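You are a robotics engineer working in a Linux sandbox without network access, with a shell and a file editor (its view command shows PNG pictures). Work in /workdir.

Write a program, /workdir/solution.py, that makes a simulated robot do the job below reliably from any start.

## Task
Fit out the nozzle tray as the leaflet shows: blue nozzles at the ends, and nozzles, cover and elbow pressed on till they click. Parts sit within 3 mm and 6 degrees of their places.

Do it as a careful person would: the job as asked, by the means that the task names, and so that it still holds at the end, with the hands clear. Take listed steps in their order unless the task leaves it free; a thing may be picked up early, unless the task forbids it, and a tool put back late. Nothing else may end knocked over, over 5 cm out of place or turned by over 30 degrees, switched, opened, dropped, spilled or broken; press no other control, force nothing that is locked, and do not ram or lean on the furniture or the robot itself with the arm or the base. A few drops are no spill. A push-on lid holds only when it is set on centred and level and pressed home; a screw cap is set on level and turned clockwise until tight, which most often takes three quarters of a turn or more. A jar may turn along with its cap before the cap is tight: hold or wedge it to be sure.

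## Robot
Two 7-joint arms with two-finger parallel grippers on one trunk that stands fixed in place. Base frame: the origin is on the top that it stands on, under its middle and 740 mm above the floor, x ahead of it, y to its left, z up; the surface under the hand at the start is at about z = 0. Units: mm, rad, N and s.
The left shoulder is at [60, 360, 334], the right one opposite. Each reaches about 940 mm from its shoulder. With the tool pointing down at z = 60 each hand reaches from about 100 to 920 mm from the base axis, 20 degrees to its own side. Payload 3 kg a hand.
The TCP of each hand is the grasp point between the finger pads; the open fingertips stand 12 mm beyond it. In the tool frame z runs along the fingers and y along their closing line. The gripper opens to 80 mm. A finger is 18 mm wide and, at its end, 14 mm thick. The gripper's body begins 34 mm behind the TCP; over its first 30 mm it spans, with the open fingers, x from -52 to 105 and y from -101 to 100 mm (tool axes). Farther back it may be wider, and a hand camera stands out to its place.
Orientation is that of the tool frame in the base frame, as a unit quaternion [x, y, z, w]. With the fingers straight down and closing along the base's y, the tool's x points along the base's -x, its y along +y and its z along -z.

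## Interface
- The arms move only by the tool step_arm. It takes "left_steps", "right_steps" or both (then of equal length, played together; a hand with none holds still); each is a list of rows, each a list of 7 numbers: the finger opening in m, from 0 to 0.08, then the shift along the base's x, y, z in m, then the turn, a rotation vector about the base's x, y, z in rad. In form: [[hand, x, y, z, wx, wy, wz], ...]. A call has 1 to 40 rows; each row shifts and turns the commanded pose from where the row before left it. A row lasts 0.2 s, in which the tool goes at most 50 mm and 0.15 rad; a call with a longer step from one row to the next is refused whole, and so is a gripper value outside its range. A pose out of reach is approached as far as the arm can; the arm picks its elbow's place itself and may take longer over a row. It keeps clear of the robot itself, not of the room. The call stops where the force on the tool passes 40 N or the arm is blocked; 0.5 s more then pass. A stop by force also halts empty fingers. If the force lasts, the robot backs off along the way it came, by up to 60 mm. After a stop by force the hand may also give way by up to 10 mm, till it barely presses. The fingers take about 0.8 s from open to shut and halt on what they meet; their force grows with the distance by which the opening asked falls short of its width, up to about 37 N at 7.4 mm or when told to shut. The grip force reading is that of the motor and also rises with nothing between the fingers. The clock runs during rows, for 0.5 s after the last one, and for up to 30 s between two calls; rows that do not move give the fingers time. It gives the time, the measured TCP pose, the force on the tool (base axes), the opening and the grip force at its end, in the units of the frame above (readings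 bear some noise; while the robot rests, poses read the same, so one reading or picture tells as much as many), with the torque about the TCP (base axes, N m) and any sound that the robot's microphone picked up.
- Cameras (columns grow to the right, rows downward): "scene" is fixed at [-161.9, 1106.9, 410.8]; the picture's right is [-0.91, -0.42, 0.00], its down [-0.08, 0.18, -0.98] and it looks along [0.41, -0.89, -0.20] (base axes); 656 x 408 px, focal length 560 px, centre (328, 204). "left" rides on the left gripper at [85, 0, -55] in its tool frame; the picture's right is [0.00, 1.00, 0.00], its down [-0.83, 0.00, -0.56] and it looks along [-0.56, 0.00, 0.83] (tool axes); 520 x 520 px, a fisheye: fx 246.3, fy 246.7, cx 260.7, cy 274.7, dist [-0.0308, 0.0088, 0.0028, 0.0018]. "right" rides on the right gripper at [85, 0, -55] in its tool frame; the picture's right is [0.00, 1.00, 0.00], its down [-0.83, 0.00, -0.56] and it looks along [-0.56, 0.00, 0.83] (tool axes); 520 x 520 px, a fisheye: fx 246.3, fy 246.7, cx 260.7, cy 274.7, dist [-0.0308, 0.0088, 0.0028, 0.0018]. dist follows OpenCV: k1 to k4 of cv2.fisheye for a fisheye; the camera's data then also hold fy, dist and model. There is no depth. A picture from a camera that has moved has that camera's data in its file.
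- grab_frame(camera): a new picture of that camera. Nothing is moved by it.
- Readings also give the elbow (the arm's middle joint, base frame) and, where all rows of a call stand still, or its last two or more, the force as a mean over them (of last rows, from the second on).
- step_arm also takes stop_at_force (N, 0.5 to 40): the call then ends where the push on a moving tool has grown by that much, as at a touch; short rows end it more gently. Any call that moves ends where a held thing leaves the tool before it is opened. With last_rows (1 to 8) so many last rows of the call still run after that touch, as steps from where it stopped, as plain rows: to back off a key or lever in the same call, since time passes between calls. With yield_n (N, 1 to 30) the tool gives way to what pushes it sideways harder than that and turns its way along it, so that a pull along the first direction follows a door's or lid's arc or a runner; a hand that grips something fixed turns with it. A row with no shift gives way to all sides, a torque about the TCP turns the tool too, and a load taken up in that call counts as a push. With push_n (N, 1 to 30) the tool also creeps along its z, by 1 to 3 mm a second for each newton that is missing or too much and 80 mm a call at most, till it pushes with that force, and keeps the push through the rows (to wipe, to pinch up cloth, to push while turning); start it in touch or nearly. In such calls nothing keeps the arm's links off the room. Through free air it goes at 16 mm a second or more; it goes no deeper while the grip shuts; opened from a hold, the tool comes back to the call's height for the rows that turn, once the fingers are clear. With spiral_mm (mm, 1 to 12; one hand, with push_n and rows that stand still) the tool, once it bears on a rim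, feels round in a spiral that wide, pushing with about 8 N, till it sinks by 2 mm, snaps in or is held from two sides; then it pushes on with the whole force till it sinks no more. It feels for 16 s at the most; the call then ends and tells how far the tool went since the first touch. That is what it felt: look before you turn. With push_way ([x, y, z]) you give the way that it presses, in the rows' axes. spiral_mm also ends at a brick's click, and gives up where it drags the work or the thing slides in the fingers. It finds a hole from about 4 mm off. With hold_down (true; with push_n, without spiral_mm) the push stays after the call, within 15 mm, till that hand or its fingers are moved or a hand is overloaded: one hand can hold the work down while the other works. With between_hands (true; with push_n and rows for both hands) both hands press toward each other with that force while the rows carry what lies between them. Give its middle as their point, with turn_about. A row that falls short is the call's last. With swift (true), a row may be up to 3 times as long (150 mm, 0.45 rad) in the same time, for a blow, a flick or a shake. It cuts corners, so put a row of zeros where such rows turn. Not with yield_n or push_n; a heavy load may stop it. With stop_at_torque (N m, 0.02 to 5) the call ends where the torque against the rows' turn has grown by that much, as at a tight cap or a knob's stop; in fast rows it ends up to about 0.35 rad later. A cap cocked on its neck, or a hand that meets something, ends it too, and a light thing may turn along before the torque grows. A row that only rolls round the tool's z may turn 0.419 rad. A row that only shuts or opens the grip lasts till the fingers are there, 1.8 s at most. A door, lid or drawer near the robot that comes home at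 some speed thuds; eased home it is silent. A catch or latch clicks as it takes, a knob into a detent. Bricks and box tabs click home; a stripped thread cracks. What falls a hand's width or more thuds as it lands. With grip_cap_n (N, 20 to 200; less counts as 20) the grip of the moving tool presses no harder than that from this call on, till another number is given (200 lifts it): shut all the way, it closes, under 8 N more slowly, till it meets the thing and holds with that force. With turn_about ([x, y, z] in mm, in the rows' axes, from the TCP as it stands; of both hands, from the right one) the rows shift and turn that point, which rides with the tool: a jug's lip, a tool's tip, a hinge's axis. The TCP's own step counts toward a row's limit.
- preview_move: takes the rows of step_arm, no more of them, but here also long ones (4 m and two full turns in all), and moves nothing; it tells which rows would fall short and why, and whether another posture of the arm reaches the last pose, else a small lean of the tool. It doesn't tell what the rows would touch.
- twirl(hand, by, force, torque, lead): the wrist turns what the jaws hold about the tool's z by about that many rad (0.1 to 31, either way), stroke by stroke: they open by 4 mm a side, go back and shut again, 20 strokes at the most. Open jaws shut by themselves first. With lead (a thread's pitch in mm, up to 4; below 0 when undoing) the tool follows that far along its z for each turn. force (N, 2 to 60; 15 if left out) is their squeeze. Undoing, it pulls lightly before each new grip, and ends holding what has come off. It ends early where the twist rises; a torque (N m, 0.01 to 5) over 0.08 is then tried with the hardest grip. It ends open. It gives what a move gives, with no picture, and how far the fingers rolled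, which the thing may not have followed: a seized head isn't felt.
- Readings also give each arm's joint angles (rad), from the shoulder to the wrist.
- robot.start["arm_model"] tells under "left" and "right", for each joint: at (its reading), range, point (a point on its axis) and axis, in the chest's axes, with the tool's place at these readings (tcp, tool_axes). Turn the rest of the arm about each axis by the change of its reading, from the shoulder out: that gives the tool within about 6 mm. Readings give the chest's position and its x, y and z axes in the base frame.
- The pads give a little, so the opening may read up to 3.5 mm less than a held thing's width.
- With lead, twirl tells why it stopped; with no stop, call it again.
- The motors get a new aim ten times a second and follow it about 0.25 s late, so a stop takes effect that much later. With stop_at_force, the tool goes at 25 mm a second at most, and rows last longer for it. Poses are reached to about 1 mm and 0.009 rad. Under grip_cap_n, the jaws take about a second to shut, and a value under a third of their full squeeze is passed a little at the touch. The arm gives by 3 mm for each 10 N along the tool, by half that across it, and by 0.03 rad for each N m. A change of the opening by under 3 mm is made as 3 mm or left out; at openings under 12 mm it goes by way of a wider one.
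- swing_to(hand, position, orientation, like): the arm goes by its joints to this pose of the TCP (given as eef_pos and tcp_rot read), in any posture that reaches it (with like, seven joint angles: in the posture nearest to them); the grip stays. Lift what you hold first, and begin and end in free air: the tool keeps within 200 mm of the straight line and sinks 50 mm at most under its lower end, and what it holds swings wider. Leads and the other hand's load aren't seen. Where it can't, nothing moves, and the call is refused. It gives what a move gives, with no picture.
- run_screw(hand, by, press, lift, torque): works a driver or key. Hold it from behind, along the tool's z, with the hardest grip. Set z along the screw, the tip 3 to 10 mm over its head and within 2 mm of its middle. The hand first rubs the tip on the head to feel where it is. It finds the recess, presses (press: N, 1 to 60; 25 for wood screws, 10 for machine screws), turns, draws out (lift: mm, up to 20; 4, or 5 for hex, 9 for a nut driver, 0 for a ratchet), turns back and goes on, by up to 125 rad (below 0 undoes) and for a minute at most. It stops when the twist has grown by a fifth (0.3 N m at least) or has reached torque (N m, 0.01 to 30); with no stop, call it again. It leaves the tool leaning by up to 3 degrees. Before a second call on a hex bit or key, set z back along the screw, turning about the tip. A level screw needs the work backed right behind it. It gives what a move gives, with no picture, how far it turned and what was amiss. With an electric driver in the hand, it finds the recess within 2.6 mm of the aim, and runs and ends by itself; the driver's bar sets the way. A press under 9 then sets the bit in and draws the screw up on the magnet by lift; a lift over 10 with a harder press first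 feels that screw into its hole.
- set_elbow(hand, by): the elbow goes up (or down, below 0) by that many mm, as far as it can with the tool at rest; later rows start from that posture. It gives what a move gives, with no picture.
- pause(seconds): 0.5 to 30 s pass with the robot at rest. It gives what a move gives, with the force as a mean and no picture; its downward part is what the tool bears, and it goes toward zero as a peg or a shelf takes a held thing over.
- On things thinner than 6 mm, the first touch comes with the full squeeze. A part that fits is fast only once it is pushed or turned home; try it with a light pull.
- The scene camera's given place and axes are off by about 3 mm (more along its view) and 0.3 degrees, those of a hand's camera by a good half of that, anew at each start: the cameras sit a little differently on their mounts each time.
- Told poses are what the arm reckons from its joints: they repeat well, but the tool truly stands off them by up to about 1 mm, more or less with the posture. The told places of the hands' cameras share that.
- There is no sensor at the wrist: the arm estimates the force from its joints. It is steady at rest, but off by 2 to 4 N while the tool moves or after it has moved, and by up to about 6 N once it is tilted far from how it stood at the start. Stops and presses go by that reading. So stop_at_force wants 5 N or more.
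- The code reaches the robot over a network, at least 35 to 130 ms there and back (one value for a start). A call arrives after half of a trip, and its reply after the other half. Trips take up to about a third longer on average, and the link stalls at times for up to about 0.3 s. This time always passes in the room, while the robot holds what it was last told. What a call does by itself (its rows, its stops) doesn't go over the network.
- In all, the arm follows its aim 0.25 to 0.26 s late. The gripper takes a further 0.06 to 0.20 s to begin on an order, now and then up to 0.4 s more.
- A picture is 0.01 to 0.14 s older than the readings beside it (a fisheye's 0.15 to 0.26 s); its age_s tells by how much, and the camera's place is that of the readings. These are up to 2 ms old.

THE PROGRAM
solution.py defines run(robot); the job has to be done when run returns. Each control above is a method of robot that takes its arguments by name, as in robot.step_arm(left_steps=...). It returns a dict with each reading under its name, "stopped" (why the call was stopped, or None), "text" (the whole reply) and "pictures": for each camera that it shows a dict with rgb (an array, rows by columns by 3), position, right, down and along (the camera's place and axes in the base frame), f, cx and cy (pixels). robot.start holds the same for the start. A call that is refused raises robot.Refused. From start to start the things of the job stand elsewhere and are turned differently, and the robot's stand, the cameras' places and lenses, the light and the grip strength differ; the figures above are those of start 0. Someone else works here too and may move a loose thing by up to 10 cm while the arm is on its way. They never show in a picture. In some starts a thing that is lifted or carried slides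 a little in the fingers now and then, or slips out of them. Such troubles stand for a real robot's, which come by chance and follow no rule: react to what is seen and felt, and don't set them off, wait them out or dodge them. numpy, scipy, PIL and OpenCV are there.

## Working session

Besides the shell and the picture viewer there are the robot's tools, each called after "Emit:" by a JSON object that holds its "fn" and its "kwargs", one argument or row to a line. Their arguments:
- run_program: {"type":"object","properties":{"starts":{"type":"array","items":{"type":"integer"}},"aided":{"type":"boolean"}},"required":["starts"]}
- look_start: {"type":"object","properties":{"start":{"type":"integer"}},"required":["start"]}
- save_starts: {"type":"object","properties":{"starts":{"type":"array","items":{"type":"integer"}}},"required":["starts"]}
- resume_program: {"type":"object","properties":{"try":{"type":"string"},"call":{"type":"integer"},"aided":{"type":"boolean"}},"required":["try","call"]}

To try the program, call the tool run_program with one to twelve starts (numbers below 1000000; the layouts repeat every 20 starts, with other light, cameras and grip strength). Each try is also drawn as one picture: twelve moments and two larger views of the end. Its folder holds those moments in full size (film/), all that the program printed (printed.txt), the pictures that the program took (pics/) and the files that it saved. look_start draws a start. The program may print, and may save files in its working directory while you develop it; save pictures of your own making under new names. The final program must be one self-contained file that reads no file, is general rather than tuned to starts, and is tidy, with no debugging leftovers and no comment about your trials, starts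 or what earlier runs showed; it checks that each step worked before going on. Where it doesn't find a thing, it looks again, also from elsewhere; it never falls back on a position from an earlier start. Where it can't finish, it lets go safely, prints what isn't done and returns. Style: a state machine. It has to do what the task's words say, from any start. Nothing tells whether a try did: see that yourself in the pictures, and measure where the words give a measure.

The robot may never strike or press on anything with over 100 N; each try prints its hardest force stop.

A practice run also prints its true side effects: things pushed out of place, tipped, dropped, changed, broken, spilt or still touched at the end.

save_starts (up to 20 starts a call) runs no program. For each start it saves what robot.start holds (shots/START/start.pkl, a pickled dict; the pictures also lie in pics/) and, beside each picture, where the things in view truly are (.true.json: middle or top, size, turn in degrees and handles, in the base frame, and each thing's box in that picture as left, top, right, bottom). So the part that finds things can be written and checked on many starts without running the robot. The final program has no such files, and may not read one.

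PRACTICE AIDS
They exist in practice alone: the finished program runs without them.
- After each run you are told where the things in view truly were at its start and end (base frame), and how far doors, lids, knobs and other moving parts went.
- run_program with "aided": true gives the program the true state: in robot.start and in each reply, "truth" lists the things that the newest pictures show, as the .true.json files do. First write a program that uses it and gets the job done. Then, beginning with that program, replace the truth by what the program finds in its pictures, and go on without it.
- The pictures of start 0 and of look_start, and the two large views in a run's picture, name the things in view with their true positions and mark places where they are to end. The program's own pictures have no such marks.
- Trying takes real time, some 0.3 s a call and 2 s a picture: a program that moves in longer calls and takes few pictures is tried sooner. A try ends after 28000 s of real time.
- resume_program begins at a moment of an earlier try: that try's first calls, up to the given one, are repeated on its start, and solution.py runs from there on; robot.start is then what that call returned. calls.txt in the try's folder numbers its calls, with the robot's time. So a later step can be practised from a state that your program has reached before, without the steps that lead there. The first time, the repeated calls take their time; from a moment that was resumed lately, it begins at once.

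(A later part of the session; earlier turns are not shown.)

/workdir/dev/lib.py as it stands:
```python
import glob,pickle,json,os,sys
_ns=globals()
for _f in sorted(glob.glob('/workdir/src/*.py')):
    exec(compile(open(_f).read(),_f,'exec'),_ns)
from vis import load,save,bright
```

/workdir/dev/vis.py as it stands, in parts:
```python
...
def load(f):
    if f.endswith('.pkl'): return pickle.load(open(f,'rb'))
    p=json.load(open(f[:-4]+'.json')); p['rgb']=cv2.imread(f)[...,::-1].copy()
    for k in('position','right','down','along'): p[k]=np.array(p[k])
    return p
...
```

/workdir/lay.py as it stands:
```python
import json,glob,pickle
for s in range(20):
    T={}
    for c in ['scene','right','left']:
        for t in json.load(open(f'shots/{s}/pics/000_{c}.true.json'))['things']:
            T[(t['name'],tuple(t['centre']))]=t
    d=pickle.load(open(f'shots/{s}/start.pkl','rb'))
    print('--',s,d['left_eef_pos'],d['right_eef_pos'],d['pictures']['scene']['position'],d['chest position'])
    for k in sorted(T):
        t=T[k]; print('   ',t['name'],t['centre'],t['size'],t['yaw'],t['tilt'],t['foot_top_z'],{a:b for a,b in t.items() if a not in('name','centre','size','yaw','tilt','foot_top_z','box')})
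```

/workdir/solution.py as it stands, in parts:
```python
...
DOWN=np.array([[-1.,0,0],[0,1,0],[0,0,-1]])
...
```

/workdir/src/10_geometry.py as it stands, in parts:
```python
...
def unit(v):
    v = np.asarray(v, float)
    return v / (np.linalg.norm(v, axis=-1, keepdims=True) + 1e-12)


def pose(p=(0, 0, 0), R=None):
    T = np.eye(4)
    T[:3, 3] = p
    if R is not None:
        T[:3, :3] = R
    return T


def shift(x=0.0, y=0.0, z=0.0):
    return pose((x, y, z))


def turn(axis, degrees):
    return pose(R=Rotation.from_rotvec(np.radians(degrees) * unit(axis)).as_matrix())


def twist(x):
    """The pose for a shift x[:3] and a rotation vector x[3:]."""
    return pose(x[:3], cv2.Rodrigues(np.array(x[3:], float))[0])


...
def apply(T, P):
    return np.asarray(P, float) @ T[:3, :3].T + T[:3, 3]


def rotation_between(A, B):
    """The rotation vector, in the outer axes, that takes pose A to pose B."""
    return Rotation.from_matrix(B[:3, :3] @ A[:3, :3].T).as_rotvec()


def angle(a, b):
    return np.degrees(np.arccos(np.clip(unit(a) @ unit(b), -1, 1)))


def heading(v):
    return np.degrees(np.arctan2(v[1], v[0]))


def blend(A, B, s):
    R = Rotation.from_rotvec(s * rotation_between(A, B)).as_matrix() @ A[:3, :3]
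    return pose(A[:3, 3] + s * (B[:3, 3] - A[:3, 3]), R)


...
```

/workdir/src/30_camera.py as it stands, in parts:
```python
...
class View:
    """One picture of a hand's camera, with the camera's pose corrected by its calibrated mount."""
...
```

View /workdir/v/b.png

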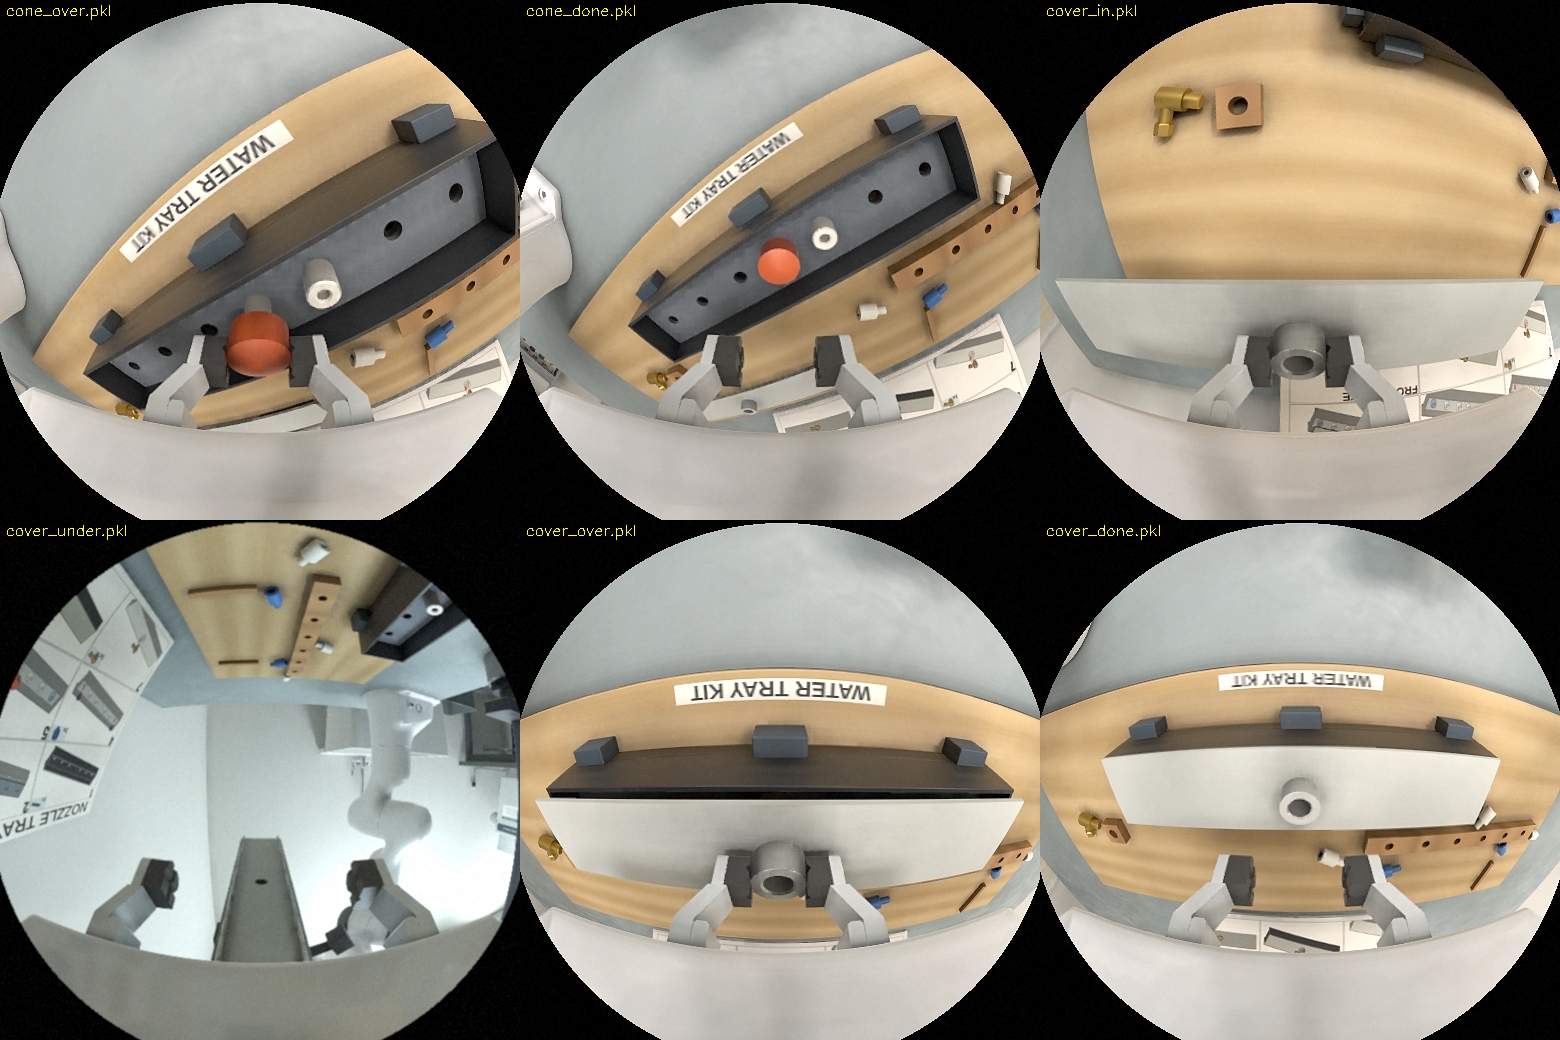

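View /workdir/v/a.png

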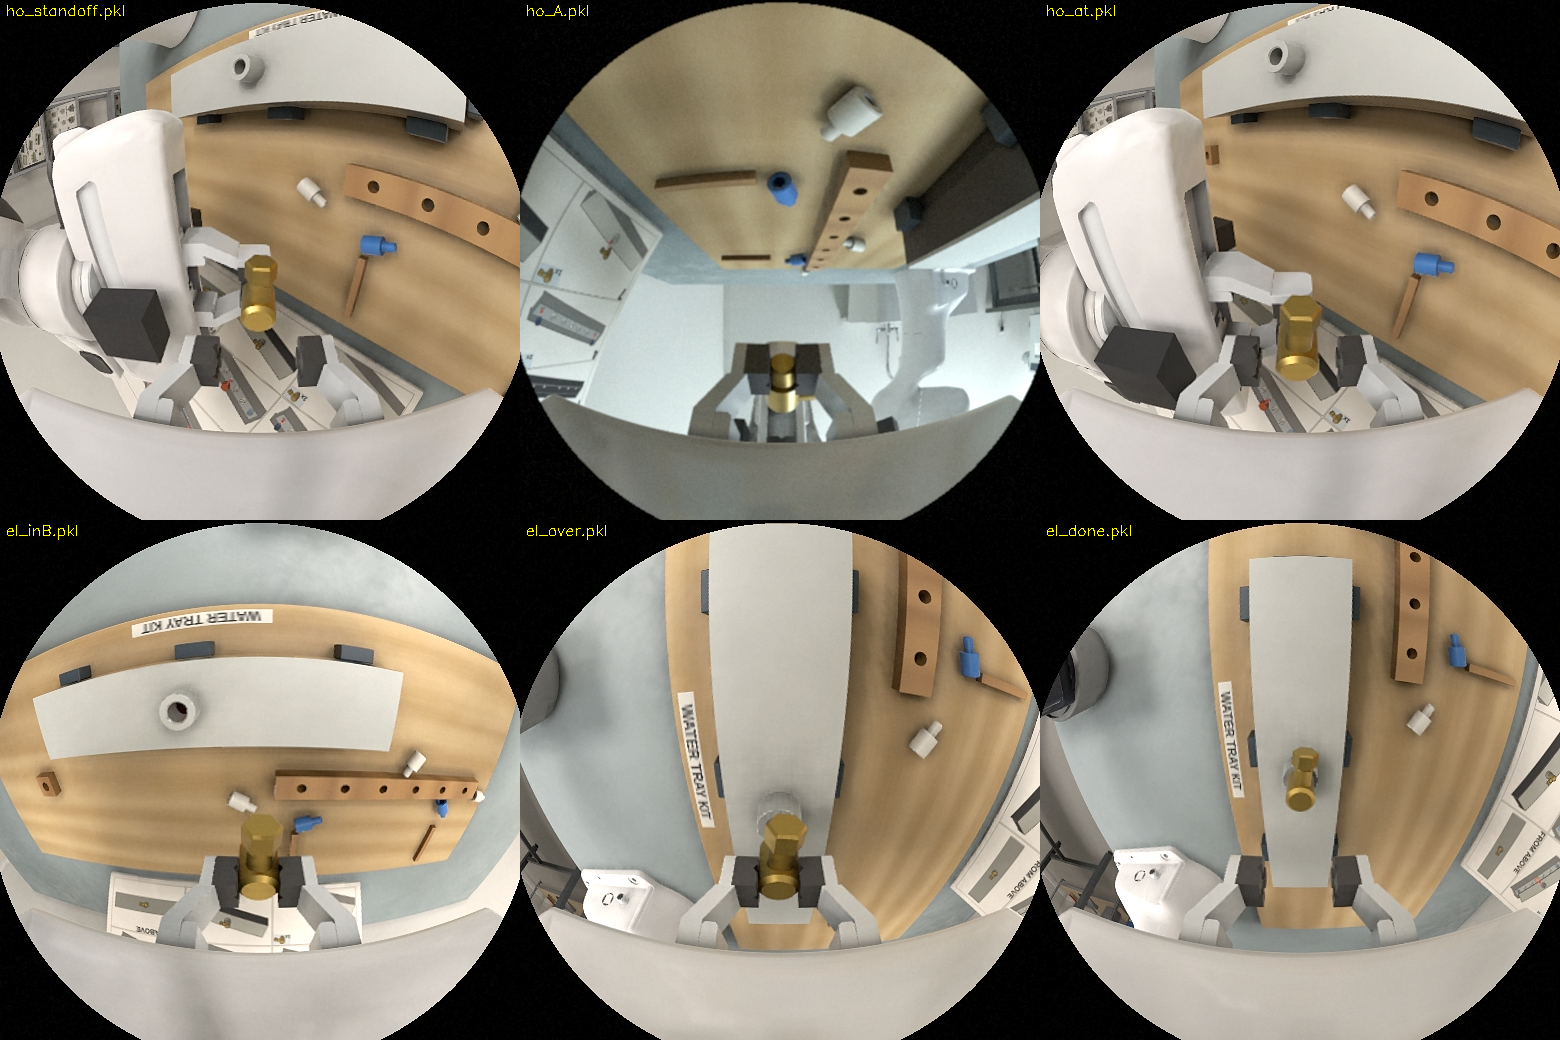

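```bash
cd /workdir
grep -l -i preview runs/*/solution.py; grep -i -A6 preview runs/00[2347]*/printed.txt | head -60; python - <<'E'
import pickle,numpy as np
for s in (0,1,5,27):
    d=pickle.load(open(f'shots/{s}/start.pkl','rb'))
    if s==0: print(d.keys()); print(d['arm_model']['left']); print({k:v for k,v in d['pictures']['left'].items() if k!='rgb'})
    print([j['point'] for j in d['arm_model']['left']['joints']][:2] if 'joints' in d['arm_model']['left'] else '')
E
```

```text
dict_keys(['stopped', 'text', 'time_s', 'left_eef_pos', 'left_tcp_rot', 'left_ft_force', 'left_ft_torque', 'left_finger_gap', 'left_grasp_force', 'left_joint angles', 'left_elbow', 'right_eef_pos', 'right_tcp_rot', 'right_ft_force', 'right_ft_torque', 'right_finger_gap', 'right_grasp_force', 'right_joint angles', 'right_elbow', 'chest position', 'chest axes', 'pictures', 'arm_model'])
{'at': [0.08011, -0.09547, 0.05358, 2.17992, 0.00559, 1.05784, 0.13107], 'range': [[-2.86234, 2.86234], [-1.72788, 1.72788], [-2.86234, 2.86234], [0.10472, 3.03687], [-2.86234, 2.86234], [-0.57596, 3.12414], [-3.64774, 2.07694]], 'point': [[60.0, 360.0, 0.0], [60.0, 360.0, 0.0], [30.0, 362.4, 314.6], [111.4, 351.4, 322.4], [483.1, 302.1, 205.6], [483.1, 302.1, 205.6], [570.3, 290.7, 98.5]], 'axis': [[0.0, 0.0, -1.0], [0.0801, 0.9968, 0.0], [0.095, -0.0076, -0.9955], [0.1331, 0.9911, 0.0051], [-0.8635, 0.1134, 0.4915], [0.1304, 0.9915, 0.0002], [0.0008, -0.0003, 1.0]], 'slides': [False, False, False, False, False, False, False], 'tcp': [570.2, 290.7, -1.5], 'tool_axes': [[-1.0, -0.0004, 0.0008], [-0.0004, 1.0, 0.0003], [-0.0008, 0.0003, -1.0]]}
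{'position': array([484.6, 290.6, 387.1]), 'right': array([5.e-04, 1.e+00, 1.e-04]), 'down': array([ 8.267e-01, -5.000e-04,  5.625e-01]), 'along': array([ 5.625e-01, -2.000e-04, -8.268e-01]), 'f': 246.3, 'cx': 260.7, 'cy': 274.7, 'fy': 246.7, 'dist': array([-0.0308,  0.0088,  0.0028,  0.0018]), 'model': 'fisheye', 'age_s': 0.188}
```

```bash
cd /workdir; python - <<'E'
import sys; sys.path.insert(0,'dev')
from lib import *
for s in range(0,24):
    d=pickle.load(open(f'shots/{s}/start.pkl','rb'))
    o=[]
    for side in('left','right'):
        v=View(d['pictures'][side],80); m=d['arm_model'][side]
        o+= [(v.tool[:3,3]-d[side+'_eef_pos']).round(1), (np.array(m['tcp'])+d['chest position']-d[side+'_eef_pos']).round(1), np.degrees(rotation_between(v.tool,pose(R=np.diag([-1.,1,-1])))).round(2)]
    print(s,m['point'][1],*o)
E
cat > solution.py <<'E'
import numpy as np
def run(robot):
    r=robot.preview_move(left_steps=[[0.08,-0.13,-0.3,-0.1,0,0,0],[0.08,0,-0.39,-0.1,0,0,0],[0.08,0,0,-0.095,0,0,0]]); print({k:v for k,v in r.items() if k!='pictures'})
    r=robot.preview_move(left_steps=[[0.08,-0.13,-0.3,-0.1,0,0,0],[0.08,0,-0.29,-0.1,0,0,0],[0.08,0,0,-0.095,0,0,0]]); print({k:v for k,v in r.items() if k!='pictures'})
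    r=robot.preview_move(right_steps=[[0.08,-0.2258,0.0085,-0.2,0,0,0],[0.08,0,0,-0.095,0,0,0]]); print({k:v for k,v in r.items() if k!='pictures'})
    r=robot.preview_move(right_steps=[[0.08,-0.3,0.0,-0.2,0,0,0],[0.08,0,0,0,0,0,-2.0],[0.08,0,0,0,0,0,-1.0]]); print({k:v for k,v in r.items() if k!='pictures'})
    r=robot.step_arm(left_steps=[[0.08,0,0.04,0,0,0,0]]*18); print(r['text'],r['stopped'])
    r=robot.step_arm(left_steps=[[0.08,0,-0.04,0,0,0,0]]*18); print(r['text'],r['stopped'])
E
```

```text
0 [60.0, -360.0, 0.0] [-0.8 -0.1 -0.5] [ 0.  -0.1  0.1] [-0.01 -0.05  0.03] [ 0.3 -1.  -0. ] [ 0.1 -0.1  0. ] [ 0.04  0.03 -0.02]
1 [60.0, -360.0, 0.0] [-0.7 -0.2 -0.4] [-0.1 -0.2 -0.2] [ 0.05 -0.03  0.  ] [-0.3 -1.1  0. ] [ 0.   0.  -0.1] [0.02 0.01 0.01]
2 [60.0, -360.0, 0.0] [-1.1 -0.  -0.2] [ 0.  -0.3  0.3] [-0.09  0.01 -0.01] [-0.  -1.5  0. ] [ 0.1 -0.3 -0.1] [-0.14  0.08 -0.01]
3 [60.0, -360.0, 0.0] [-1.3 -0.2 -0.7] [0.1 0.  0.1] [-0.02 -0.08 -0.01] [ 0.  -1.5 -0. ] [-0.1 -0.1  0.1] [-0.01 -0.08  0.04]
4 [60.0, -360.0, 0.0] [ 0.6 -0.  -0.5] [0.1 0.1 0.3] [-0.06 -0.13 -0.07] [-0.   1.1 -0.1] [0.1 0.  0.2] [-0.13 -0.13 -0.01]
5 [60.0, -360.0, 0.0] [ 0.2 -0.8 -0.4] [0.  0.2 0.1] [-0.06 -0.02 -0.02] [0.9 0.4 0.1] [-0.3  0.   0.1] [-0.09 -0.    0.11]
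6 [60.0, -360.0, 0.0] [ 0.1  0.8 -0.5] [ 0.2 -0.1  0. ] [-0.13 -0.17  0.08] [-1.1  0.6  0.3] [-0.1 -0.2  0.2] [-0.14 -0.03  0.1 ]
7 [60.0, -360.0, 0.0] [-0.8 -0.3 -0.4] [0.1 0.2 0.2] [ 0.01 -0.15 -0.  ] [ 0.4 -1.  -0.2] [0. 0. 0.] [ 0.02 -0.14  0.07]
8 [60.0, -360.0, 0.0] [-0.3  0.6 -0.5] [ 0.1  0.  -0.1] [-0.02 -0.03  0.03] [-1.3 -0.3 -0.1] [0.1 0.2 0. ] [ 0.02 -0.21 -0.01]
9 [60.0, -360.0, 0.0] [ 0.5  0.4 -0.5] [-0.1 -0.2 -0.1] [-0.07 -0.06  0.18] [-0.6  1.1  0.1] [ 0.  -0.1  0.2] [-0.07 -0.05  0.09]
10 [60.0, -360.0, 0.0] [-0.1  1.  -0.4] [0.1 0.1 0.2] [0.06 0.04 0.05] [-1.5  0.3  0.1] [0.2 0.3 0.3] [0.09 0.03 0.07]
11 [60.0, -360.0, 0.0] [ 0.4 -0.8 -0.6] [-0.1 -0.3 -0.1] [-0.08 -0.14  0.01] [ 0.8  0.9 -0.3] [-0.2 -0.1  0. ] [-0.04 -0.19  0.02]
12 [60.0, -360.0, 0.0] [-0.5  0.9 -0.7] [-0.1 -0.4 -0.1] [ 0.01 -0.18  0.03] [-1.6 -0.4 -0.2] [-0.1 -0.1  0.1] [ 0.1  -0.11  0.04]
13 [60.0, -360.0, 0.0] [-0.5 -0.7 -0.2] [ 0.1 -0.1  0.1] [ 0.07 -0.01 -0.09] [ 0.7 -0.8 -0. ] [0. 0. 0.] [ 0.06 -0.03 -0.05]
14 [60.0, -360.0, 0.0] [ 0.5  0.5 -0.5] [-0.2 -0.1  0.2] [ 0.02 -0.12  0.02] [-0.9  0.9 -0.1] [-0.2 -0.3  0.1] [-0.02 -0.08  0.01]
15 [60.0, -360.0, 0.0] [ 0.7  0.1 -0.6] [-0.  -0.2 -0.2] [-0.01 -0.14 -0.07] [-0.6  1.4  0.2] [-0.1 -0.   0. ] [-0.   -0.15  0.05]
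16 [60.0, -360.0, 0.0] [-0.9 -0.5 -0.5] [-0.1 -0.2  0.1] [-0.02 -0.1  -0.09] [ 0.5 -0.9  0. ] [-0.3  0.   0.2] [ 0.11 -0.25 -0.21]
17 [60.0, -360.0, 0.0] [-0.9  0.6 -0.5] [ 0.  -0.1 -0.1] [-0.03 -0.08 -0.15] [-0.8 -1.1 -0.1] [-0.3 -0.3 -0.1] [-0.03 -0.13 -0.13]
18 [60.0, -360.0, 0.0] [ 1.  -0.7 -0.4] [0.3 0.2 0.2] [0.   0.01 0.1 ] [1.1 0.7 0.2] [-0.1  0.1  0.3] [ 0.02 -0.04  0.07]
19 [60.0, -360.0, 0.0] [ 0.1  1.  -0.6] [0.2 0.  0.2] [ 0.02 -0.03 -0.03] [-1.6  0.5  0.2] [-0.1 -0.   0.3] [-0.1   0.06  0.11]
20 [60.0, -360.0, 0.0] [ 0.6  0.8 -0.6] [ 0.2 -0.2  0. ] [-0.07 -0.05 -0.03] [-1.   1.   0.1] [ 0.2 -0.2  0.2] [-0.1  -0.08 -0.  ]
21 [60.0, -360.0, 0.0] [ 0.5  0.8 -0.3] [ 0.1 -0.1  0. ] [ 0.05 -0.07  0.05] [-1.1  1.2 -0. ] [ 0.  -0.2 -0.2] [ 0.05  0.05 -0.09]
22 [60.0, -360.0, 0.0] [-1.1  0.6 -0.5] [ 0.   0.  -0.1] [-0.02 -0.09 -0.03] [-1.1 -1.3 -0.3] [ 0.1 -0.2 -0.2] [-0.02 -0.09  0.06]
23 [60.0, -360.0, 0.0] [ 0.3 -0.4 -0.6] [-0.3  0.   0. ] [ 0.04 -0.14  0.08] [ 0.5  1.  -0.2] [ 0.  -0.1  0. ] [ 0.09 -0.13  0.01]
```

Emit:
{"fn": "run_program", "kwargs": {
  "starts": [0]
}}

```text
start 0: the program ran to its end; ended at 11 s after 6 calls; force stops 0; side effects: none; picture: runs/011_start0/film.png
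truly, at the start (base frame, mm): tray liner middle [440.0, 80.0, 30.0], turned -90.0 degrees; splash cone middle [332.0, -154.0, 23.0], turned 41.0 degrees; white drip nozzle middle [351.0, 245.0, 20.0], turned 82.0 degrees; white drip nozzle middle [312.0, 99.0, 20.0], turned -26.0 degrees; blue drip nozzle middle [371.0, 178.0, 20.0], turned 35.0 degrees; white drip nozzle middle [340.0, 68.0, 28.0], turned -90.0 degrees; white drip nozzle middle [360.0, -76.0, 20.0], turned 59.0 degrees; blue drip nozzle middle [385.0, -7.0, 20.0], turned 105.0 degrees; tray cover middle [440.0, -300.0, 25.0], turned -90.0 degrees; feed elbow middle [331.0, -387.0, 20.0], turned -18.0 degrees; tray leaflet middle [624.0, -110.0, 133.0], turned -91.0 degrees; tray kit board middle [335.0, -110.0, 16.0], turned -90.0 degrees; nozzle tray middle [250.0, -110.0, 35.0], turned -90.0 degrees
truly, at the end (base frame, mm): tray liner middle [440.0, 80.0, 30.0], turned -90.0 degrees; splash cone middle [332.0, -154.0, 23.0], turned 41.0 degrees; white drip nozzle middle [351.0, 245.0, 20.0], turned 82.0 degrees; white drip nozzle middle [312.0, 99.0, 20.0], turned -26.0 degrees; blue drip nozzle middle [371.0, 178.0, 20.0], turned 35.0 degrees; white drip nozzle middle [340.0, 68.0, 28.0], turned -90.0 degrees; white drip nozzle middle [360.0, -76.0, 20.0], turned 59.0 degrees; blue drip nozzle middle [385.0, -7.0, 20.0], turned 105.0 degrees; tray cover middle [440.0, -300.0, 25.0], turned -90.0 degrees; feed elbow middle [331.0, -387.0, 20.0], turned -18.0 degrees; tray leaflet middle [624.0, -110.0, 133.0], turned -91.0 degrees; tray kit board middle [335.0, -110.0, 16.0], turned -90.0 degrees; nozzle tray middle [250.0, -110.0, 35.0], turned -90.0 degrees
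int 2, 4 at its end (1 is at the shoulder); short by 12.0 mm and 0.0 rad; another posture of the arm reaches the last pose)', 'right hand would fall short': 'row 1, 2 (row 1: joint 2, 4 at its end (1 is at the shoulder); short by 12.0 mm and 0.0 rad; another posture of the arm reaches the last pose)'}
{'stopped': None, 'text': 'right hand would fall short: row 1, 2, 3 (row 1: joint 2, 4 at its end (1 is at the shoulder); short by 87.0 mm and 0.0 rad; no clear posture reaches the last pose from here; it does with the tool turned by [0.262, 0.035, 0.0] rad about the base axes)', 'right hand would fall short': 'row 1, 2, 3 (row 1: joint 2, 4 at its end (1 is at the shoulder); short by 87.0 mm and 0.0 rad; no clear posture reaches the last pose from here; it does with the tool turned by [0.262, 0.035, 0.0] rad about the base axes)'}
time_s: 5.2
left_eef_pos: [570.3, 946.9, 332.0]
left_tcp_rot: [0.0, 1.0, 0.0, 0.0]
left_ft_force: [-1.0, -0.3, 0.1]
left_ft_torque: [0.12, -0.14, 0.05]
left_finger_gap: 79.9
left_grasp_force: 0.0
left_joint angles: [-0.78, 1.033, -0.267, 0.468, 0.229, 1.653, -0.899]
left_elbow: [266.9, 594.9, 426.8]
left hand out of reach, approached as far as the arm can: row 17 (row 17: the arm is stretched; short by 23.0 mm and 0.0 rad)
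right_eef_pos: [475.8, -218.5, 372.8]
right_tcp_rot: [0.0, 1.0, 0.0, 0.0]
right_ft_force: [-0.6, -1.1, -0.3]
right_ft_torque: [0.11, -0.06, 0.04]
right_finger_gap: 79.9
right_grasp_force: 0.1
right_joint angles: [0.131, -0.365, 0.178, 2.342, 0.068, 1.159, 0.271]
right_elbow: [22.1, -350.1, 658.0]
left joints allow a turn about the tool's z of: [2.793, -2.967]
chest position: [0.1, -0.1, 334.1]
chest axes: [[1.0, 0.0, 0.0], [0.0, 1.0, 0.0], [0.0, 0.0, 1.0]] None
time_s: 10.6
left_eef_pos: [568.9, 228.3, 332.4]
left_tcp_rot: [0.0, 1.0, 0.0, 0.0]
left_ft_force: [-1.0, 0.4, 0.0]
left_ft_torque: [0.0, -0.12, 0.01]
left_finger_gap: 79.9
left_grasp_force: 0.1
left_joint angles: [0.005, -0.066, 0.244, 2.143, 0.017, 1.061, 0.241]
left_elbow: [119.0, 339.8, 655.0]
right_eef_pos: [475.9, -218.5, 372.8]
right_tcp_rot: [-0.001, 1.0, 0.0, 0.0]
right_ft_force: [-0.1, -0.1, -0.6]
right_ft_torque: [0.01, -0.01, 0.01]
right_finger_gap: 79.9
right_grasp_force: 0.1
right_joint angles: [0.131, -0.365, 0.18, 2.342, 0.068, 1.159, 0.269]
right_elbow: [22.1, -350.1, 658.0]
left joints allow a turn about the tool's z of: [3.84, -1.745]
chest position: [0.1, -0.1, 334.1]
chest axes: [[1.0, 0.0, 0.0], [0.0, 1.0, 0.0], [0.0, 0.0, 1.0]] None
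```

```bash
cd /workdir; head -4 runs/011_start0/printed.txt; python lay.py 2>/dev/null | grep -E "^--|cover|elbow|nozzle tray|liner|cone" | cut -c1-90 | awk '{$1=$1};1' | paste -sd' ' | sed 's/-- /\n/g' | sed -E 's/\[(38|28|300|292)\.0, [0-9.]+, [0-9.]+\]//g; s/\.0//g; s/\{\}//g; s/tray |feed |splash |nozzle //g' | sed -E 's/^([0-9]+) .*\] (elbow)/\1 \2/' | cut -c1-260
```

```text
{'stopped': None, 'text': 'left hand would fall short: row 2, 3 (row 2: the arm would meet the other arm; short by 333.0 mm and 0.0 rad; no clear posture reaches the last pose from here)', 'left hand would fall short': 'row 2, 3 (row 2: the arm would meet the other arm; short by 333.0 mm and 0.0 rad; no clear posture reaches the last pose from here)'}
{'stopped': None, 'text': 'left hand would fall short: row 2, 3 (row 2: the arm would meet the other arm; short by 236.0 mm and 0.0 rad; another posture of the arm reaches the last pose)', 'left hand would fall short': 'row 2, 3 (row 2: the arm would meet the other arm; short by 236.0 mm and 0.0 rad; another posture of the arm reaches the last pose)'}
{'stopped': None, 'text': 'right hand would fall short: row 1, 2 (row 1: joint 2, 4 at its end (1 is at the shoulder); short by 12.0 mm and 0.0 rad; another posture of the arm reaches the last pose)', 'right hand would fall short': 'row 1, 2 (row 1: joint 2, 4 at its end (1 is at the shoulder); short by 12.0 mm and 0.0 rad; another posture of the arm reaches the last pose)'}
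{'stopped': None, 'text': 'right hand would fall short: row 1, 2, 3 (row 1: joint 2, 4 at its end (1 is at the shoulder); short by 87.0 mm and 0.0 rad; no clear posture reaches the last pose from here; it does with the tool turned by [0.262, 0.035, 0.0] rad about the base axes)', 'right hand would fall short': 'row 1, 2, 3 (row 1: joint 2, 4 at its end (1 is at the shoulder); short by 87.0 mm and 0.0 rad; no clear posture reaches the last pose from here; it does with the tool turned by [0.262, 0.035, 0.0] rad about the base axes)'}

0 [570.3, 290.7, 332.5] [475.8, -218.5, 372.9] [-161.9 1106.9 410.8] [0.1, -0.1, 334.1 elbow [331, -387, 20]  -18 90 [10, 30]  [250, -110, 35]  -90 0 [12, 58]  cone [332, -154, 23]  41 0 [12, 34]  cover [440, -300, 25]  -90 0 [12, 37]  liner [440, 80, 30]  -90
1 elbow [371, -398, 20]  97 90 [10, 30]  [250, -110, 35]  -90 0 [12, 58]  cone [509, -21, 14]  89 89 [-4, 31]  cover [440, -300, 25]  -90 0 [12, 37]  liner [440, 80, 30]  -90 0 [20, 40]  
2 elbow [335, -350, 31]  -90 0 [13, 49]  [250, -110, 35]  -90 0 [12, 58]  cone [328, -245, 23]  41 0 [12, 34]  cover [440, -300, 25]  -90 0 [12, 37]  liner [440, 80, 30]  -90 0 [20, 40]  
3 [610.2, 284.9, 288.2] [621.7, -244.3, 315.6] [ 120.4 -969.7 378.7] [0, -0.1, 334.1 elbow [390, -420, 20]  -85 90 [10, 30]  cone [330, -259, 23]  -105 0 [12, 34]  cover [468, -248, 25]  -87 0 [12, 37]  liner [440, 80, 30]  -90 0 [20, 40]  
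4 elbow [373, -333, 20]  -71 90 [10, 30]  [250, -110, 35]  -90 0 [12, 58]  cone [344, -275, 23]  -73 0 [12, 34]  cover [442, -246, 25]  -94 0 [12, 37]  liner [440, 80, 30]  -90 0 [20, 40]  
5 elbow [362, -434, 20]  -114 90 [10, 30]  cone [375, -191, 23]  151 0 [12, 34]  cover [440, -300, 25]  -90 0 [12, 37]  liner [440, 80, 30]  -90 0 [20, 40]  
6 elbow [348, -272, 20]  68 90 [10, 30]  cone [347, -31, 23]  52 0 [12, 34]  cover [440, -200, 25]  -90 0 [12, 37]  liner [440, 180, 30]  -90 0 [20, 40]  
7 elbow [326, -376, 20]  81 90 [10, 30]  cone [381, -78, 23]  85 0 [12, 34]  cover [464, -300, 25]  -94 0 [12, 37]  liner [440, 80, 30]  -90 0 [20, 40]  
8 [496.8, 200.6, 273.2] [585.3, -229.2, 272.3] [ -58.7 -1212.1 557.1] [-0, 0.1, 33 elbow [368, -325, 20]  -82 90 [10, 30]  [250, -110, 35]  -90 0 [12, 58]  cone [383, -116, 23]  125 0 [12, 34]  cover [440, -300, 25]  -90 0 [12, 37]  liner [440, 80, 30]  -90 0 
9 elbow [365, -262, 20]  -124 90 [10, 30]  [250, -10, 35]  -90 0 [12, 58]  cone [381, -1, 23]  32 0 [12, 34]  cover [440, -200, 25]  -90 0 [12, 37]  liner [440, 180, 30]  -90 0 [20, 40]  
10 [592.1, 258.8, 296.2] [582.4, -320, 373.4] [ 25.8 -960.7 366.7] [-0, 0.1, 334. elbow [374, -339, 20]  -8 90 [10, 30]  cone [350, -168, 23]  67 0 [12, 34]  cover [440, -300, 25]  -90 0 [12, 37]  liner [440, 80, 30]  -90 0 [20, 40]  
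11 [469.7, 220.9, 363.3] [480.3, -230.7, 295.9] [ -63.9 -1199.9 677.8] [-0, -0, elbow [371, -404, 20]  52 90 [10, 30]  [250, -110, 35]  -90 0 [12, 58]  cone [325, -142, 23]  -173 0 [12, 34]  cover [440, -300, 25]  -90 0 [12, 37]  liner [440, 80, 30]  -90 0 [20
12 [574.4, 270.2, 322] [589.8, -284.4, 286.3] [ 23.8 -944.8 479.4] [0, -0.2, 333. elbow [337, -445, 20]  -121 90 [10, 30]  cone [326, -263, 23]  93 0 [12, 34]  cover [440, -300, 25]  -90 0 [12, 37]  liner [440, 80, 30]  -90 0 [20, 40]  
13 [541.6, 35.3, 278.7] [573.8, -368.5, 311.7] [ -112.3 -1218.3 687.7] [-0, -0, 3 elbow [355, -470, 20]  -158 90 [10, 30]  cone [386, -234, 23]  12 0 [12, 34]  cover [469, -339, 25]  93 0 [12, 37]  liner [440, -20, 30]  -90 0 [20, 40]  
14 [431.5, 332.8, 356.4] [646.7, -44.4, 291.3] [ 98.9 -824.5 335.7] [-0.2, -0.1, 334. elbow [368, -310, 20]  -116 90 [10, 30]  cone [334, -192, 23]  -27 0 [12, 34]  cover [440, -200, 25]  -90 0 [12, 37]  liner [440, 180, 30]  -90 0 [20, 40]  
15 [547.2, 212.2, 304.3] [525.6, -279.9, 370.2] [ -61.8 -1252. 490.4] [-0.1, -0.1, elbow [335, -350, 31]  -90 0 [13, 49]  cone [340, -123, 23]  92 0 [12, 34]  cover [440, -300, 25]  -90 0 [12, 37]  liner [440, 80, 30]  -90 0 [20, 40]  
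16 [554.1, 80.4, 336.6] [510.4, -436.8, 291.2] [ 116.4 -1012.9 503.9] [-0.1, 0, 33 elbow [348, -489, 20]  142 90 [10, 30]  [250, -210, 35]  -90 0 [12, 58]  cone [330, -410, 23]  2 0 [12, 34]  cover [440, -400, 25]  -90 0 [12, 37]  liner [440, -20, 30]  -90 0 [
17 elbow [322, -405, 20]  169 90 [10, 30]  cone [345, -78, 23]  168 0 [12, 34]  cover [440, -300, 25]  -90 0 [12, 37]  liner [440, 80, 30]  -90 0 [20, 40]  
18 elbow [336, -373, 20]  25 90 [10, 30]  cone [350, -269, 23]  -24 0 [12, 34]  cover [417, -243, 25]  91 0 [12, 37]  liner [440, 80, 30]  -90 0 [20, 40]  
19 [536.7, 255.9, 275.9] [500, -270.7, 357.5] [ -16.6 -934.3 361.3] [0.1, -0.1, 334. elbow [384, -352, 20]  -85 90 [10, 30]  [250, -110, 35]  -90 0 [12, 58]  cone [332, -193, 23]  -156 0 [12, 34]  cover [440, -300, 25]  -90 0 [12, 37]  liner [440, 80, 30]  -90
```

```bash
cd /workdir; ls runs/010_start0/pics | head -50; cat runs/010_start0/pics/$(ls runs/010_start0/pics | grep json | tail -1); python - <<'E'
import pickle
p=pickle.load(open('/workdir/runs/010_start0/el_done.pkl','rb')); print({k:v for k,v in p.items() if k!='rgb'})
E
df -h /workdir | tail -1; ls -la --time-style=full-iso runs/010_start0 | head -40; cat shots/0/pics/*right*.true.json | head -30
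```

```text
121_left.json
121_left.png
124_left.json
124_left.png
147_left.json
147_left.png
154_left.json
154_left.png
160_right.json
160_right.png
165_left.json
165_left.png
180_left.json
180_left.png
186_right.json
186_right.png
190_right.json
190_right.png
197_left.json
197_left.png
198_right.json
198_right.png
200_left.json
200_left.png
205_left.json
205_left.png
206_right.json
206_right.png
209_left.json
209_left.png
214_left.json
214_left.png
234_left.json
234_left.png
{"position": [249.0, -24.8, 214.4], "right": [1.0, 0.0009, 0.0006], "down": [0.0005, -0.8251, 0.565], "along": [0.001, -0.565, -0.8251], "f": 246.3, "cx": 260.7, "cy": 274.7, "fy": 246.7, "dist": [-0.0308, 0.0088, 0.0028, 0.0018], "model": "fisheye", "age_s": 0.184}{'position': array([249. , -24.8, 214.4]), 'right': array([1.e+00, 9.e-04, 6.e-04]), 'down': array([ 5.000e-04, -8.251e-01,  5.650e-01]), 'along': array([ 0.001 , -0.565 , -0.8251]), 'f': 246.3, 'cx': 260.7, 'cy': 274.7, 'fy': 246.7, 'dist': array([-0.0308,  0.0088,  0.0028,  0.0018]), 'model': 'fisheye', 'age_s': 0.184, 'tcp': (array([ 249.7, -109.7,  159.9]), array([[-2.82884300e-03,  9.99995999e-01,  4.00119236e-06],
       [ 9.99991998e-01,  2.82884300e-03, -2.82884300e-03],
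       [-2.82884300e-03, -4.00119236e-06, -9.99995999e-01]]))}
/dev/vda        252G  1.8G   80G   3% /
total 14840
drwxr-xr-x  4 agent agent    4096 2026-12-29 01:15:12.333685156 +0000 .
drwxr-xr-x 10 agent agent    4096 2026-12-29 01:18:54.709695787 +0000 ..
-rw-r--r--  1 agent agent    4042 1970-01-01 00:00:00.000000000 +0000 calls.txt
-rw-r--r--  1 agent agent  811987 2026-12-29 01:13:05.888701002 +0000 cone_done.pkl
-rw-r--r--  1 agent agent  811987 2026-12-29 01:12:37.149890188 +0000 cone_in.pkl
-rw-r--r--  1 agent agent  811987 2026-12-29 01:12:40.082364828 +0000 cone_over.pkl
-rw-r--r--  1 agent agent  811987 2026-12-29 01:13:53.723850702 +0000 cover_done.pkl
-rw-r--r--  1 agent agent  811987 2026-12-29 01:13:12.701308134 +0000 cover_in.pkl
-rw-r--r--  1 agent agent  811987 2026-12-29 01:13:25.761273965 +0000 cover_over.pkl
-rw-r--r--  1 agent agent  812155 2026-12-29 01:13:20.481460597 +0000 cover_under.pkl
-rw-r--r--  1 agent agent  811987 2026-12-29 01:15:02.641684692 +0000 el_done.pkl
-rw-r--r--  1 agent agent  811987 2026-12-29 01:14:00.007107915 +0000 el_hover.pkl
-rw-r--r--  1 agent agent  811987 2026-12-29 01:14:05.555975063 +0000 el_inA.pkl
-rw-r--r--  1 agent agent  811987 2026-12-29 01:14:24.952869547 +0000 el_inB.pkl
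-rw-r--r--  1 agent agent  811987 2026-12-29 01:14:30.133084916 +0000 el_over.pkl
drwxr-xr-x  2 agent agent    4096 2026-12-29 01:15:12.317685155 +0000 film
-rw-r--r--  1 agent agent 1299429 1970-01-01 00:00:00.000000000 +0000 film.png
-rw-r--r--  1 agent agent  811987 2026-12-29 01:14:15.083545131 +0000 ho_A.pkl
-rw-r--r--  1 agent agent  811987 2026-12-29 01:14:20.434074963 +0000 ho_A2.pkl
-rw-r--r--  1 agent agent  811987 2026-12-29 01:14:16.849708842 +0000 ho_at.pkl
-rw-r--r--  1 agent agent  811987 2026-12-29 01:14:19.967909339 +0000 ho_done.pkl
-rw-r--r--  1 agent agent  811987 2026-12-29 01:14:14.507189002 +0000 ho_standoff.pkl
drwxr-xr-x  2 agent agent    4096 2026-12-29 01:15:02.635833039 +0000 pics
-rw-r--r--  1 agent agent    5219 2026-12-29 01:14:58.809610697 +0000 printed.txt
-rw-r--r--  1 agent agent    4435 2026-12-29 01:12:27.501252001 +0000 solution.py
{"time_s": 0.0, "things": [{"name": "tray liner", "centre": [440.0, 80.0, 30.0], "size": [292.0, 54.0, 20.0], "yaw": -90.0, "tilt": 0, "foot_top_z": [20.0, 40.0], "box": [346, 149, 476, 203]}, {"name": "splash cone", "centre": [332.0, -154.0, 23.0], "size": [28.0, 28.0, 22.0], "yaw": 41.0, "tilt": 0, "foot_top_z": [12.0, 34.0], "box": [293, 88, 314, 107]}, {"name": "white drip nozzle", "centre": [351.0, 245.0, 20.0], "size": [16.0, 16.0, 30.0], "yaw": 82.0, "tilt": 90, "foot_top_z": [12.0, 28.0], "box": [472, 144, 486, 159]}, {"name": "white drip nozzle", "centre": [312.0, 99.0, 20.0], "size": [16.0, 16.0, 30.0], "yaw": -26.0, "tilt": 90, "foot_top_z": [12.0, 28.0], "box": [424, 103, 447, 127]}, {"name": "blue drip nozzle", "centre": [371.0, 178.0, 20.0], "size": [16.0, 16.0, 30.0], "yaw": 35.0, "tilt": 90, "foot_top_z": [12.0, 28.0], "box": [453, 144, 464, 162]}, {"name": "white drip nozzle", "centre": [340.0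, 68.0, 28.0], "size": [16.0, 16.0, 30.0], "yaw": -90.0, "tilt": 0, "foot_top_z": [13.0, 43.0], "box": [416, 118, 433, 133]}, {"name": "white drip nozzle", "centre": [360.0, -76.0, 20.0], "size": [16.0, 16.0, 30.0], "yaw": 59.0, "tilt": 90, "foot_top_z": [12.0, 28.0], "box": [338, 109, 359, 127]}, {"name": "blue drip nozzle", "centre": [385.0, -7.0, 20.0], "size": [16.0, 16.0, 30.0], "yaw": 105.0, "tilt": 90, "foot_top_z": [12.0, 28.0], "box": [374, 133, 394, 148]}, {"name": "tray cover", "centre": [440.0, -300.0, 25.0], "size": [300.0, 62.0, 25.0], "yaw": -90.0, "tilt": 0, "foot_top_z": [12.0, 37.0], "box": [124, 142, 307, 188]}, {"name": "feed elbow", "centre": [331.0, -387.0, 20.0], "size": [38.0, 18.0, 36.0], "yaw": -18.0, "tilt": 90, "foot_top_z": [10.0, 30.0], "box": [144, 90, 174, 118]}, {"name": "tray leaflet", "centre": [624.0, -110.0, 133.0], "size": [420.0, 193.0, 265.0], "yaw": -91.0, "tilt": 0, "foot_top_z": [0.0, 265.0], "box": [182, 207, 455, 385]}, {"name": "tray kit board", "centre": [335.0, -110.0, 16.0], "size": [760.0, 320.0, 32.0], "yaw": -90.0, "tilt": 0, "foot_top_z": [0.0, 32.0], "box": [53, 42, 534, 229]}, {"name": "nozzle tray", "centre": [250.0, -110.0, 35.0], "size": [300.0, 62.0, 46.0], "yaw": -90.0, "tilt": 0, "foot_top_z": [12.0, 58.0], "box": [227, 27, 445, 105]}]}
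```

```bash
cd /workdir; cat > src/50_arm.py <<'E'

# ---------------------------------------------------------------- the arms

ROW_SHIFT, ROW_TURN = 45.0, 0.14
REACH = (262, 778)
ROLL_SPAN = 156
TRAVEL_HEIGHT = 115.0


class Trouble(Exception):
    """A step did not go as planned."""


def pointing_down(p, yaw):
    """The tool upright at p; at yaw 0 its camera is on the robot's side."""
    return pose(p) @ turn(EZ, yaw) @ turn(EY, 180)


def raised(T, by):
    return shift(z=by) @ T


def at_height(T, z):
    return raised(T, z - T[2, 3])


def wrap(degrees):
    return (degrees + 180) % 360 - 180


class Arm:
    """One arm with its gripper and camera. Poses are kept in the frame in which its camera's place is told."""

    def __init__(self, robot, side, readings):
        self.robot, self.side, self.readings = robot, side, readings
        self.sign = 1 if side == "left" else -1
        self.shoulder = np.array([60.0, self.sign * 360.0, 334.0])
        self.opening, self.mount, self.biases = 80.0, MOUNT, []
        self.first_view = self.take(robot.start)
        self.aim = self.first_view.tool

    @property
    def gap(self):
        return self.readings[self.side + "_finger_gap"]

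    @property
    def force(self):
        return np.array(self.readings[self.side + "_ft_force"], float)

    @property
    def measured(self):
        return pose(self.readings[self.side + "_eef_pos"] + np.median(self.biases[-5:], axis=0),
                    Rotation.from_quat(self.readings[self.side + "_tcp_rot"]).as_matrix())

    def take(self, reply):
        self.readings.update(reply)
        view = View(reply["pictures"][self.side], self.gap, self.mount)
        self.biases.append(view.tool[:3, 3] - reply[self.side + "_eef_pos"])
        return view

    def look(self):
        return self.take(self.robot.grab_frame(camera=self.side))

    def polar(self, T):
        """A pose as azimuth, radius, height, roll and lean about the shoulder, where the roll has no jump."""
        d, z = T[:3, 3] - self.shoulder, T[:3, 2]
        lean = unit(np.cross(-EZ, z)) * np.radians(angle(-EZ, z))
        yaw = heading(-Rotation.from_rotvec(-lean).apply(T[:3, 0]))
        return np.r_[heading(d), np.hypot(*d[:2]), T[2, 3], wrap(yaw - heading(d) + 45 * self.sign), lean[:2]]

    def from_polar(self, q):
        azimuth, radius, z, roll = q[:4]
        p = self.shoulder + radius * turn(EZ, azimuth)[:3, 0]
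        return twist([p[0], p[1], z, q[4], q[5], 0]) @ pointing_down((0, 0, 0), roll + azimuth - 45 * self.sign)

    def reaches(self, T):
        roll = self.polar(T)[3]
        radius = np.hypot(*(apply(T, (0, 0, -200)) - self.shoulder)[:2])
        return REACH[0] <= radius <= REACH[1] and abs(roll) <= ROLL_SPAN

    def follow(self, path, opening=None, **options):
        """Run through the poses, one a row. A stop or a row that falls short ends it and is told in the reply."""
        self.opening = self.opening if opening is None else opening
        for first in range(0, len(path), 40):
            poses = [self.aim] + path[first:first + 40]
            rows = [[self.opening / 1000, *(B[:3, 3] - A[:3, 3]) / 1000, *rotation_between(A, B)]
                    for A, B in zip(poses, poses[1:])]
            reply = self.robot.step_arm(**{self.side + "_steps": np.array(rows).tolist()}, **options)
            self.readings.update(reply)
            self.aim = poses[-1]
            reply["halted"] = reply["stopped"] or ("out of reach" if "out of reach" in reply["text"] else None)
            if reply["halted"] and "row's line" in reply["halted"]:
                way = unit(poses[-1][:3, 3] - poses[0][:3, 3])
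                self.aim = pose(way * (way @ (self.measured - poses[-1])[:3, 3])) @ poses[-1]
            elif reply["halted"] or "push_n" in options:
                self.aim = self.measured
            if reply["halted"]:
                break
        return reply

    def line(self, goal, step=ROW_SHIFT, start=None):
        start = self.aim if start is None else start
        n = int(np.ceil(max(np.linalg.norm((goal - start)[:3, 3]) / step,
                            np.linalg.norm(rotation_between(start, goal)) / ROW_TURN, 1)))
        return [blend(start, goal, (i + 1) / n) for i in range(n)]

    def arc(self, start, goal):
        a, b = self.polar(start), self.polar(goal)
        fine = [self.from_polar(a + s * (b - a)) for s in np.linspace(0, 1, 9)]
        n = int(np.ceil(8.2 * max(max(np.linalg.norm((B - A)[:3, 3]) / ROW_SHIFT,
                                      np.linalg.norm(rotation_between(A, B)) / ROW_TURN, 0.01)
                                  for A, B in zip(fine, fine[1:]))))
        return [self.from_polar(a + (i + 1) / n * (b - a)) for i in range(n)]

    def go(self, path, opening=None):
        """Follow a path through free air and come to rest at its end."""
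        halted = self.follow(path + path[-1:], opening)["halted"]
        if halted:
            raise Trouble(f"the {self.side} arm was halted: {halted}")

    def move(self, goal, opening=None, step=ROW_SHIFT):
        self.go(self.line(goal, step), opening)

    def travel(self, goal, opening=None, height=TRAVEL_HEIGHT):
        """Rise to the height where that is needed, swing round the shoulder, and come down on the goal."""
        start, end = (at_height(T, max(T[2, 3], height)) for T in (self.aim, goal))
        up = self.line(start) if self.aim[2, 3] < height - 1 else []
        down = self.line(goal, start=end) if goal[2, 3] < height - 1 else []
        self.go(up + self.arc(start, end) + down, opening)

    def grip(self, opening):
        self.follow([self.aim], opening)
        return self.gap
E
cat > dev/build.sh <<'E'
#!/bin/bash
# usage: build.sh [extra files...]  -> solution.py
cd /workdir; cat src/*.py "$@" > solution.py; python -m py_compile solution.py
E
chmod +x dev/build.sh
cat > dev/collect.py <<'E'

import pickle
def run(robot):
    rd={}; L=Arm(robot,'left',rd); R=Arm(robot,'right',rd); log=[]; truth={}
    rng=np.random.default_rng(int(abs(robot.start['right_eef_pos'][0])*10))
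    def note(a,label,r):
        log.append(dict(side=a.side,label=label,pic=r['pictures'][a.side],gap=a.gap,truth=r.get('truth'),aim=a.aim.copy()))
        return r.get('truth') or []
    def shot(a,label):
        r=robot.grab_frame(camera=a.side); a.take(r); return note(a,label,r)
    note(L,'start',robot.start); note(R,'start',robot.start)
    seen=[]
    def over(a,y):
        a.travel(pointing_down((390,y,230),0))
        for t in shot(a,'over'):
            if not any(t['name']==s['name'] and np.linalg.norm(np.subtract(t['centre'],s['centre']))<8 for s in seen): seen.append(t)
    park=lambda a:a.travel(pointing_down((330,600*a.sign,300),0))
    over(L,270); over(R,-190); over(R,-420); park(R); over(L,40)
    parts=[t for t in seen if any(k in t['name'] for k in('drip','cone','elbow','liner','cover'))]
    cur=L
    for t in sorted(parts,key=lambda t:-t['centre'][1]):
        c=np.array(t['centre']); a=L if c[1]>-30 and np.hypot(*(c-L.shoulder)[:2])>280 else R
        if a is not cur: park(cur); cur=a
        big='tray' in t['name']
        for k in range(50):
            yaw=0 if big else a.polar(a.aim)[3]+heading(c-a.shoulder)-45*a.sign+rng.uniform(-70,70)
            N=pointing_down((c[0],c[1],100),yaw)@shift(-70+rng.uniform(-8,8),rng.uniform(-8,8)); H=pointing_down(c+[rng.uniform(-2,2),rng.uniform(-2,2),0],yaw); H=at_height(H,80)
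            if a.reaches(N) and a.reaches(H) and N[0,3]<515: break
        else: print('no view',t); continue
        try:
            a.travel(N,40,height=100); shot(a,'near '+t['name'])
            a.travel(H,24 if 'drip' in t['name'] else 40,height=100); shot(a,'hover '+t['name'])
        except Trouble as e: print(t['name'],c,e)
    pickle.dump(log,open('log.pkl','wb'))
E
dev/build.sh dev/collect.py
```

```text
(no output)
```

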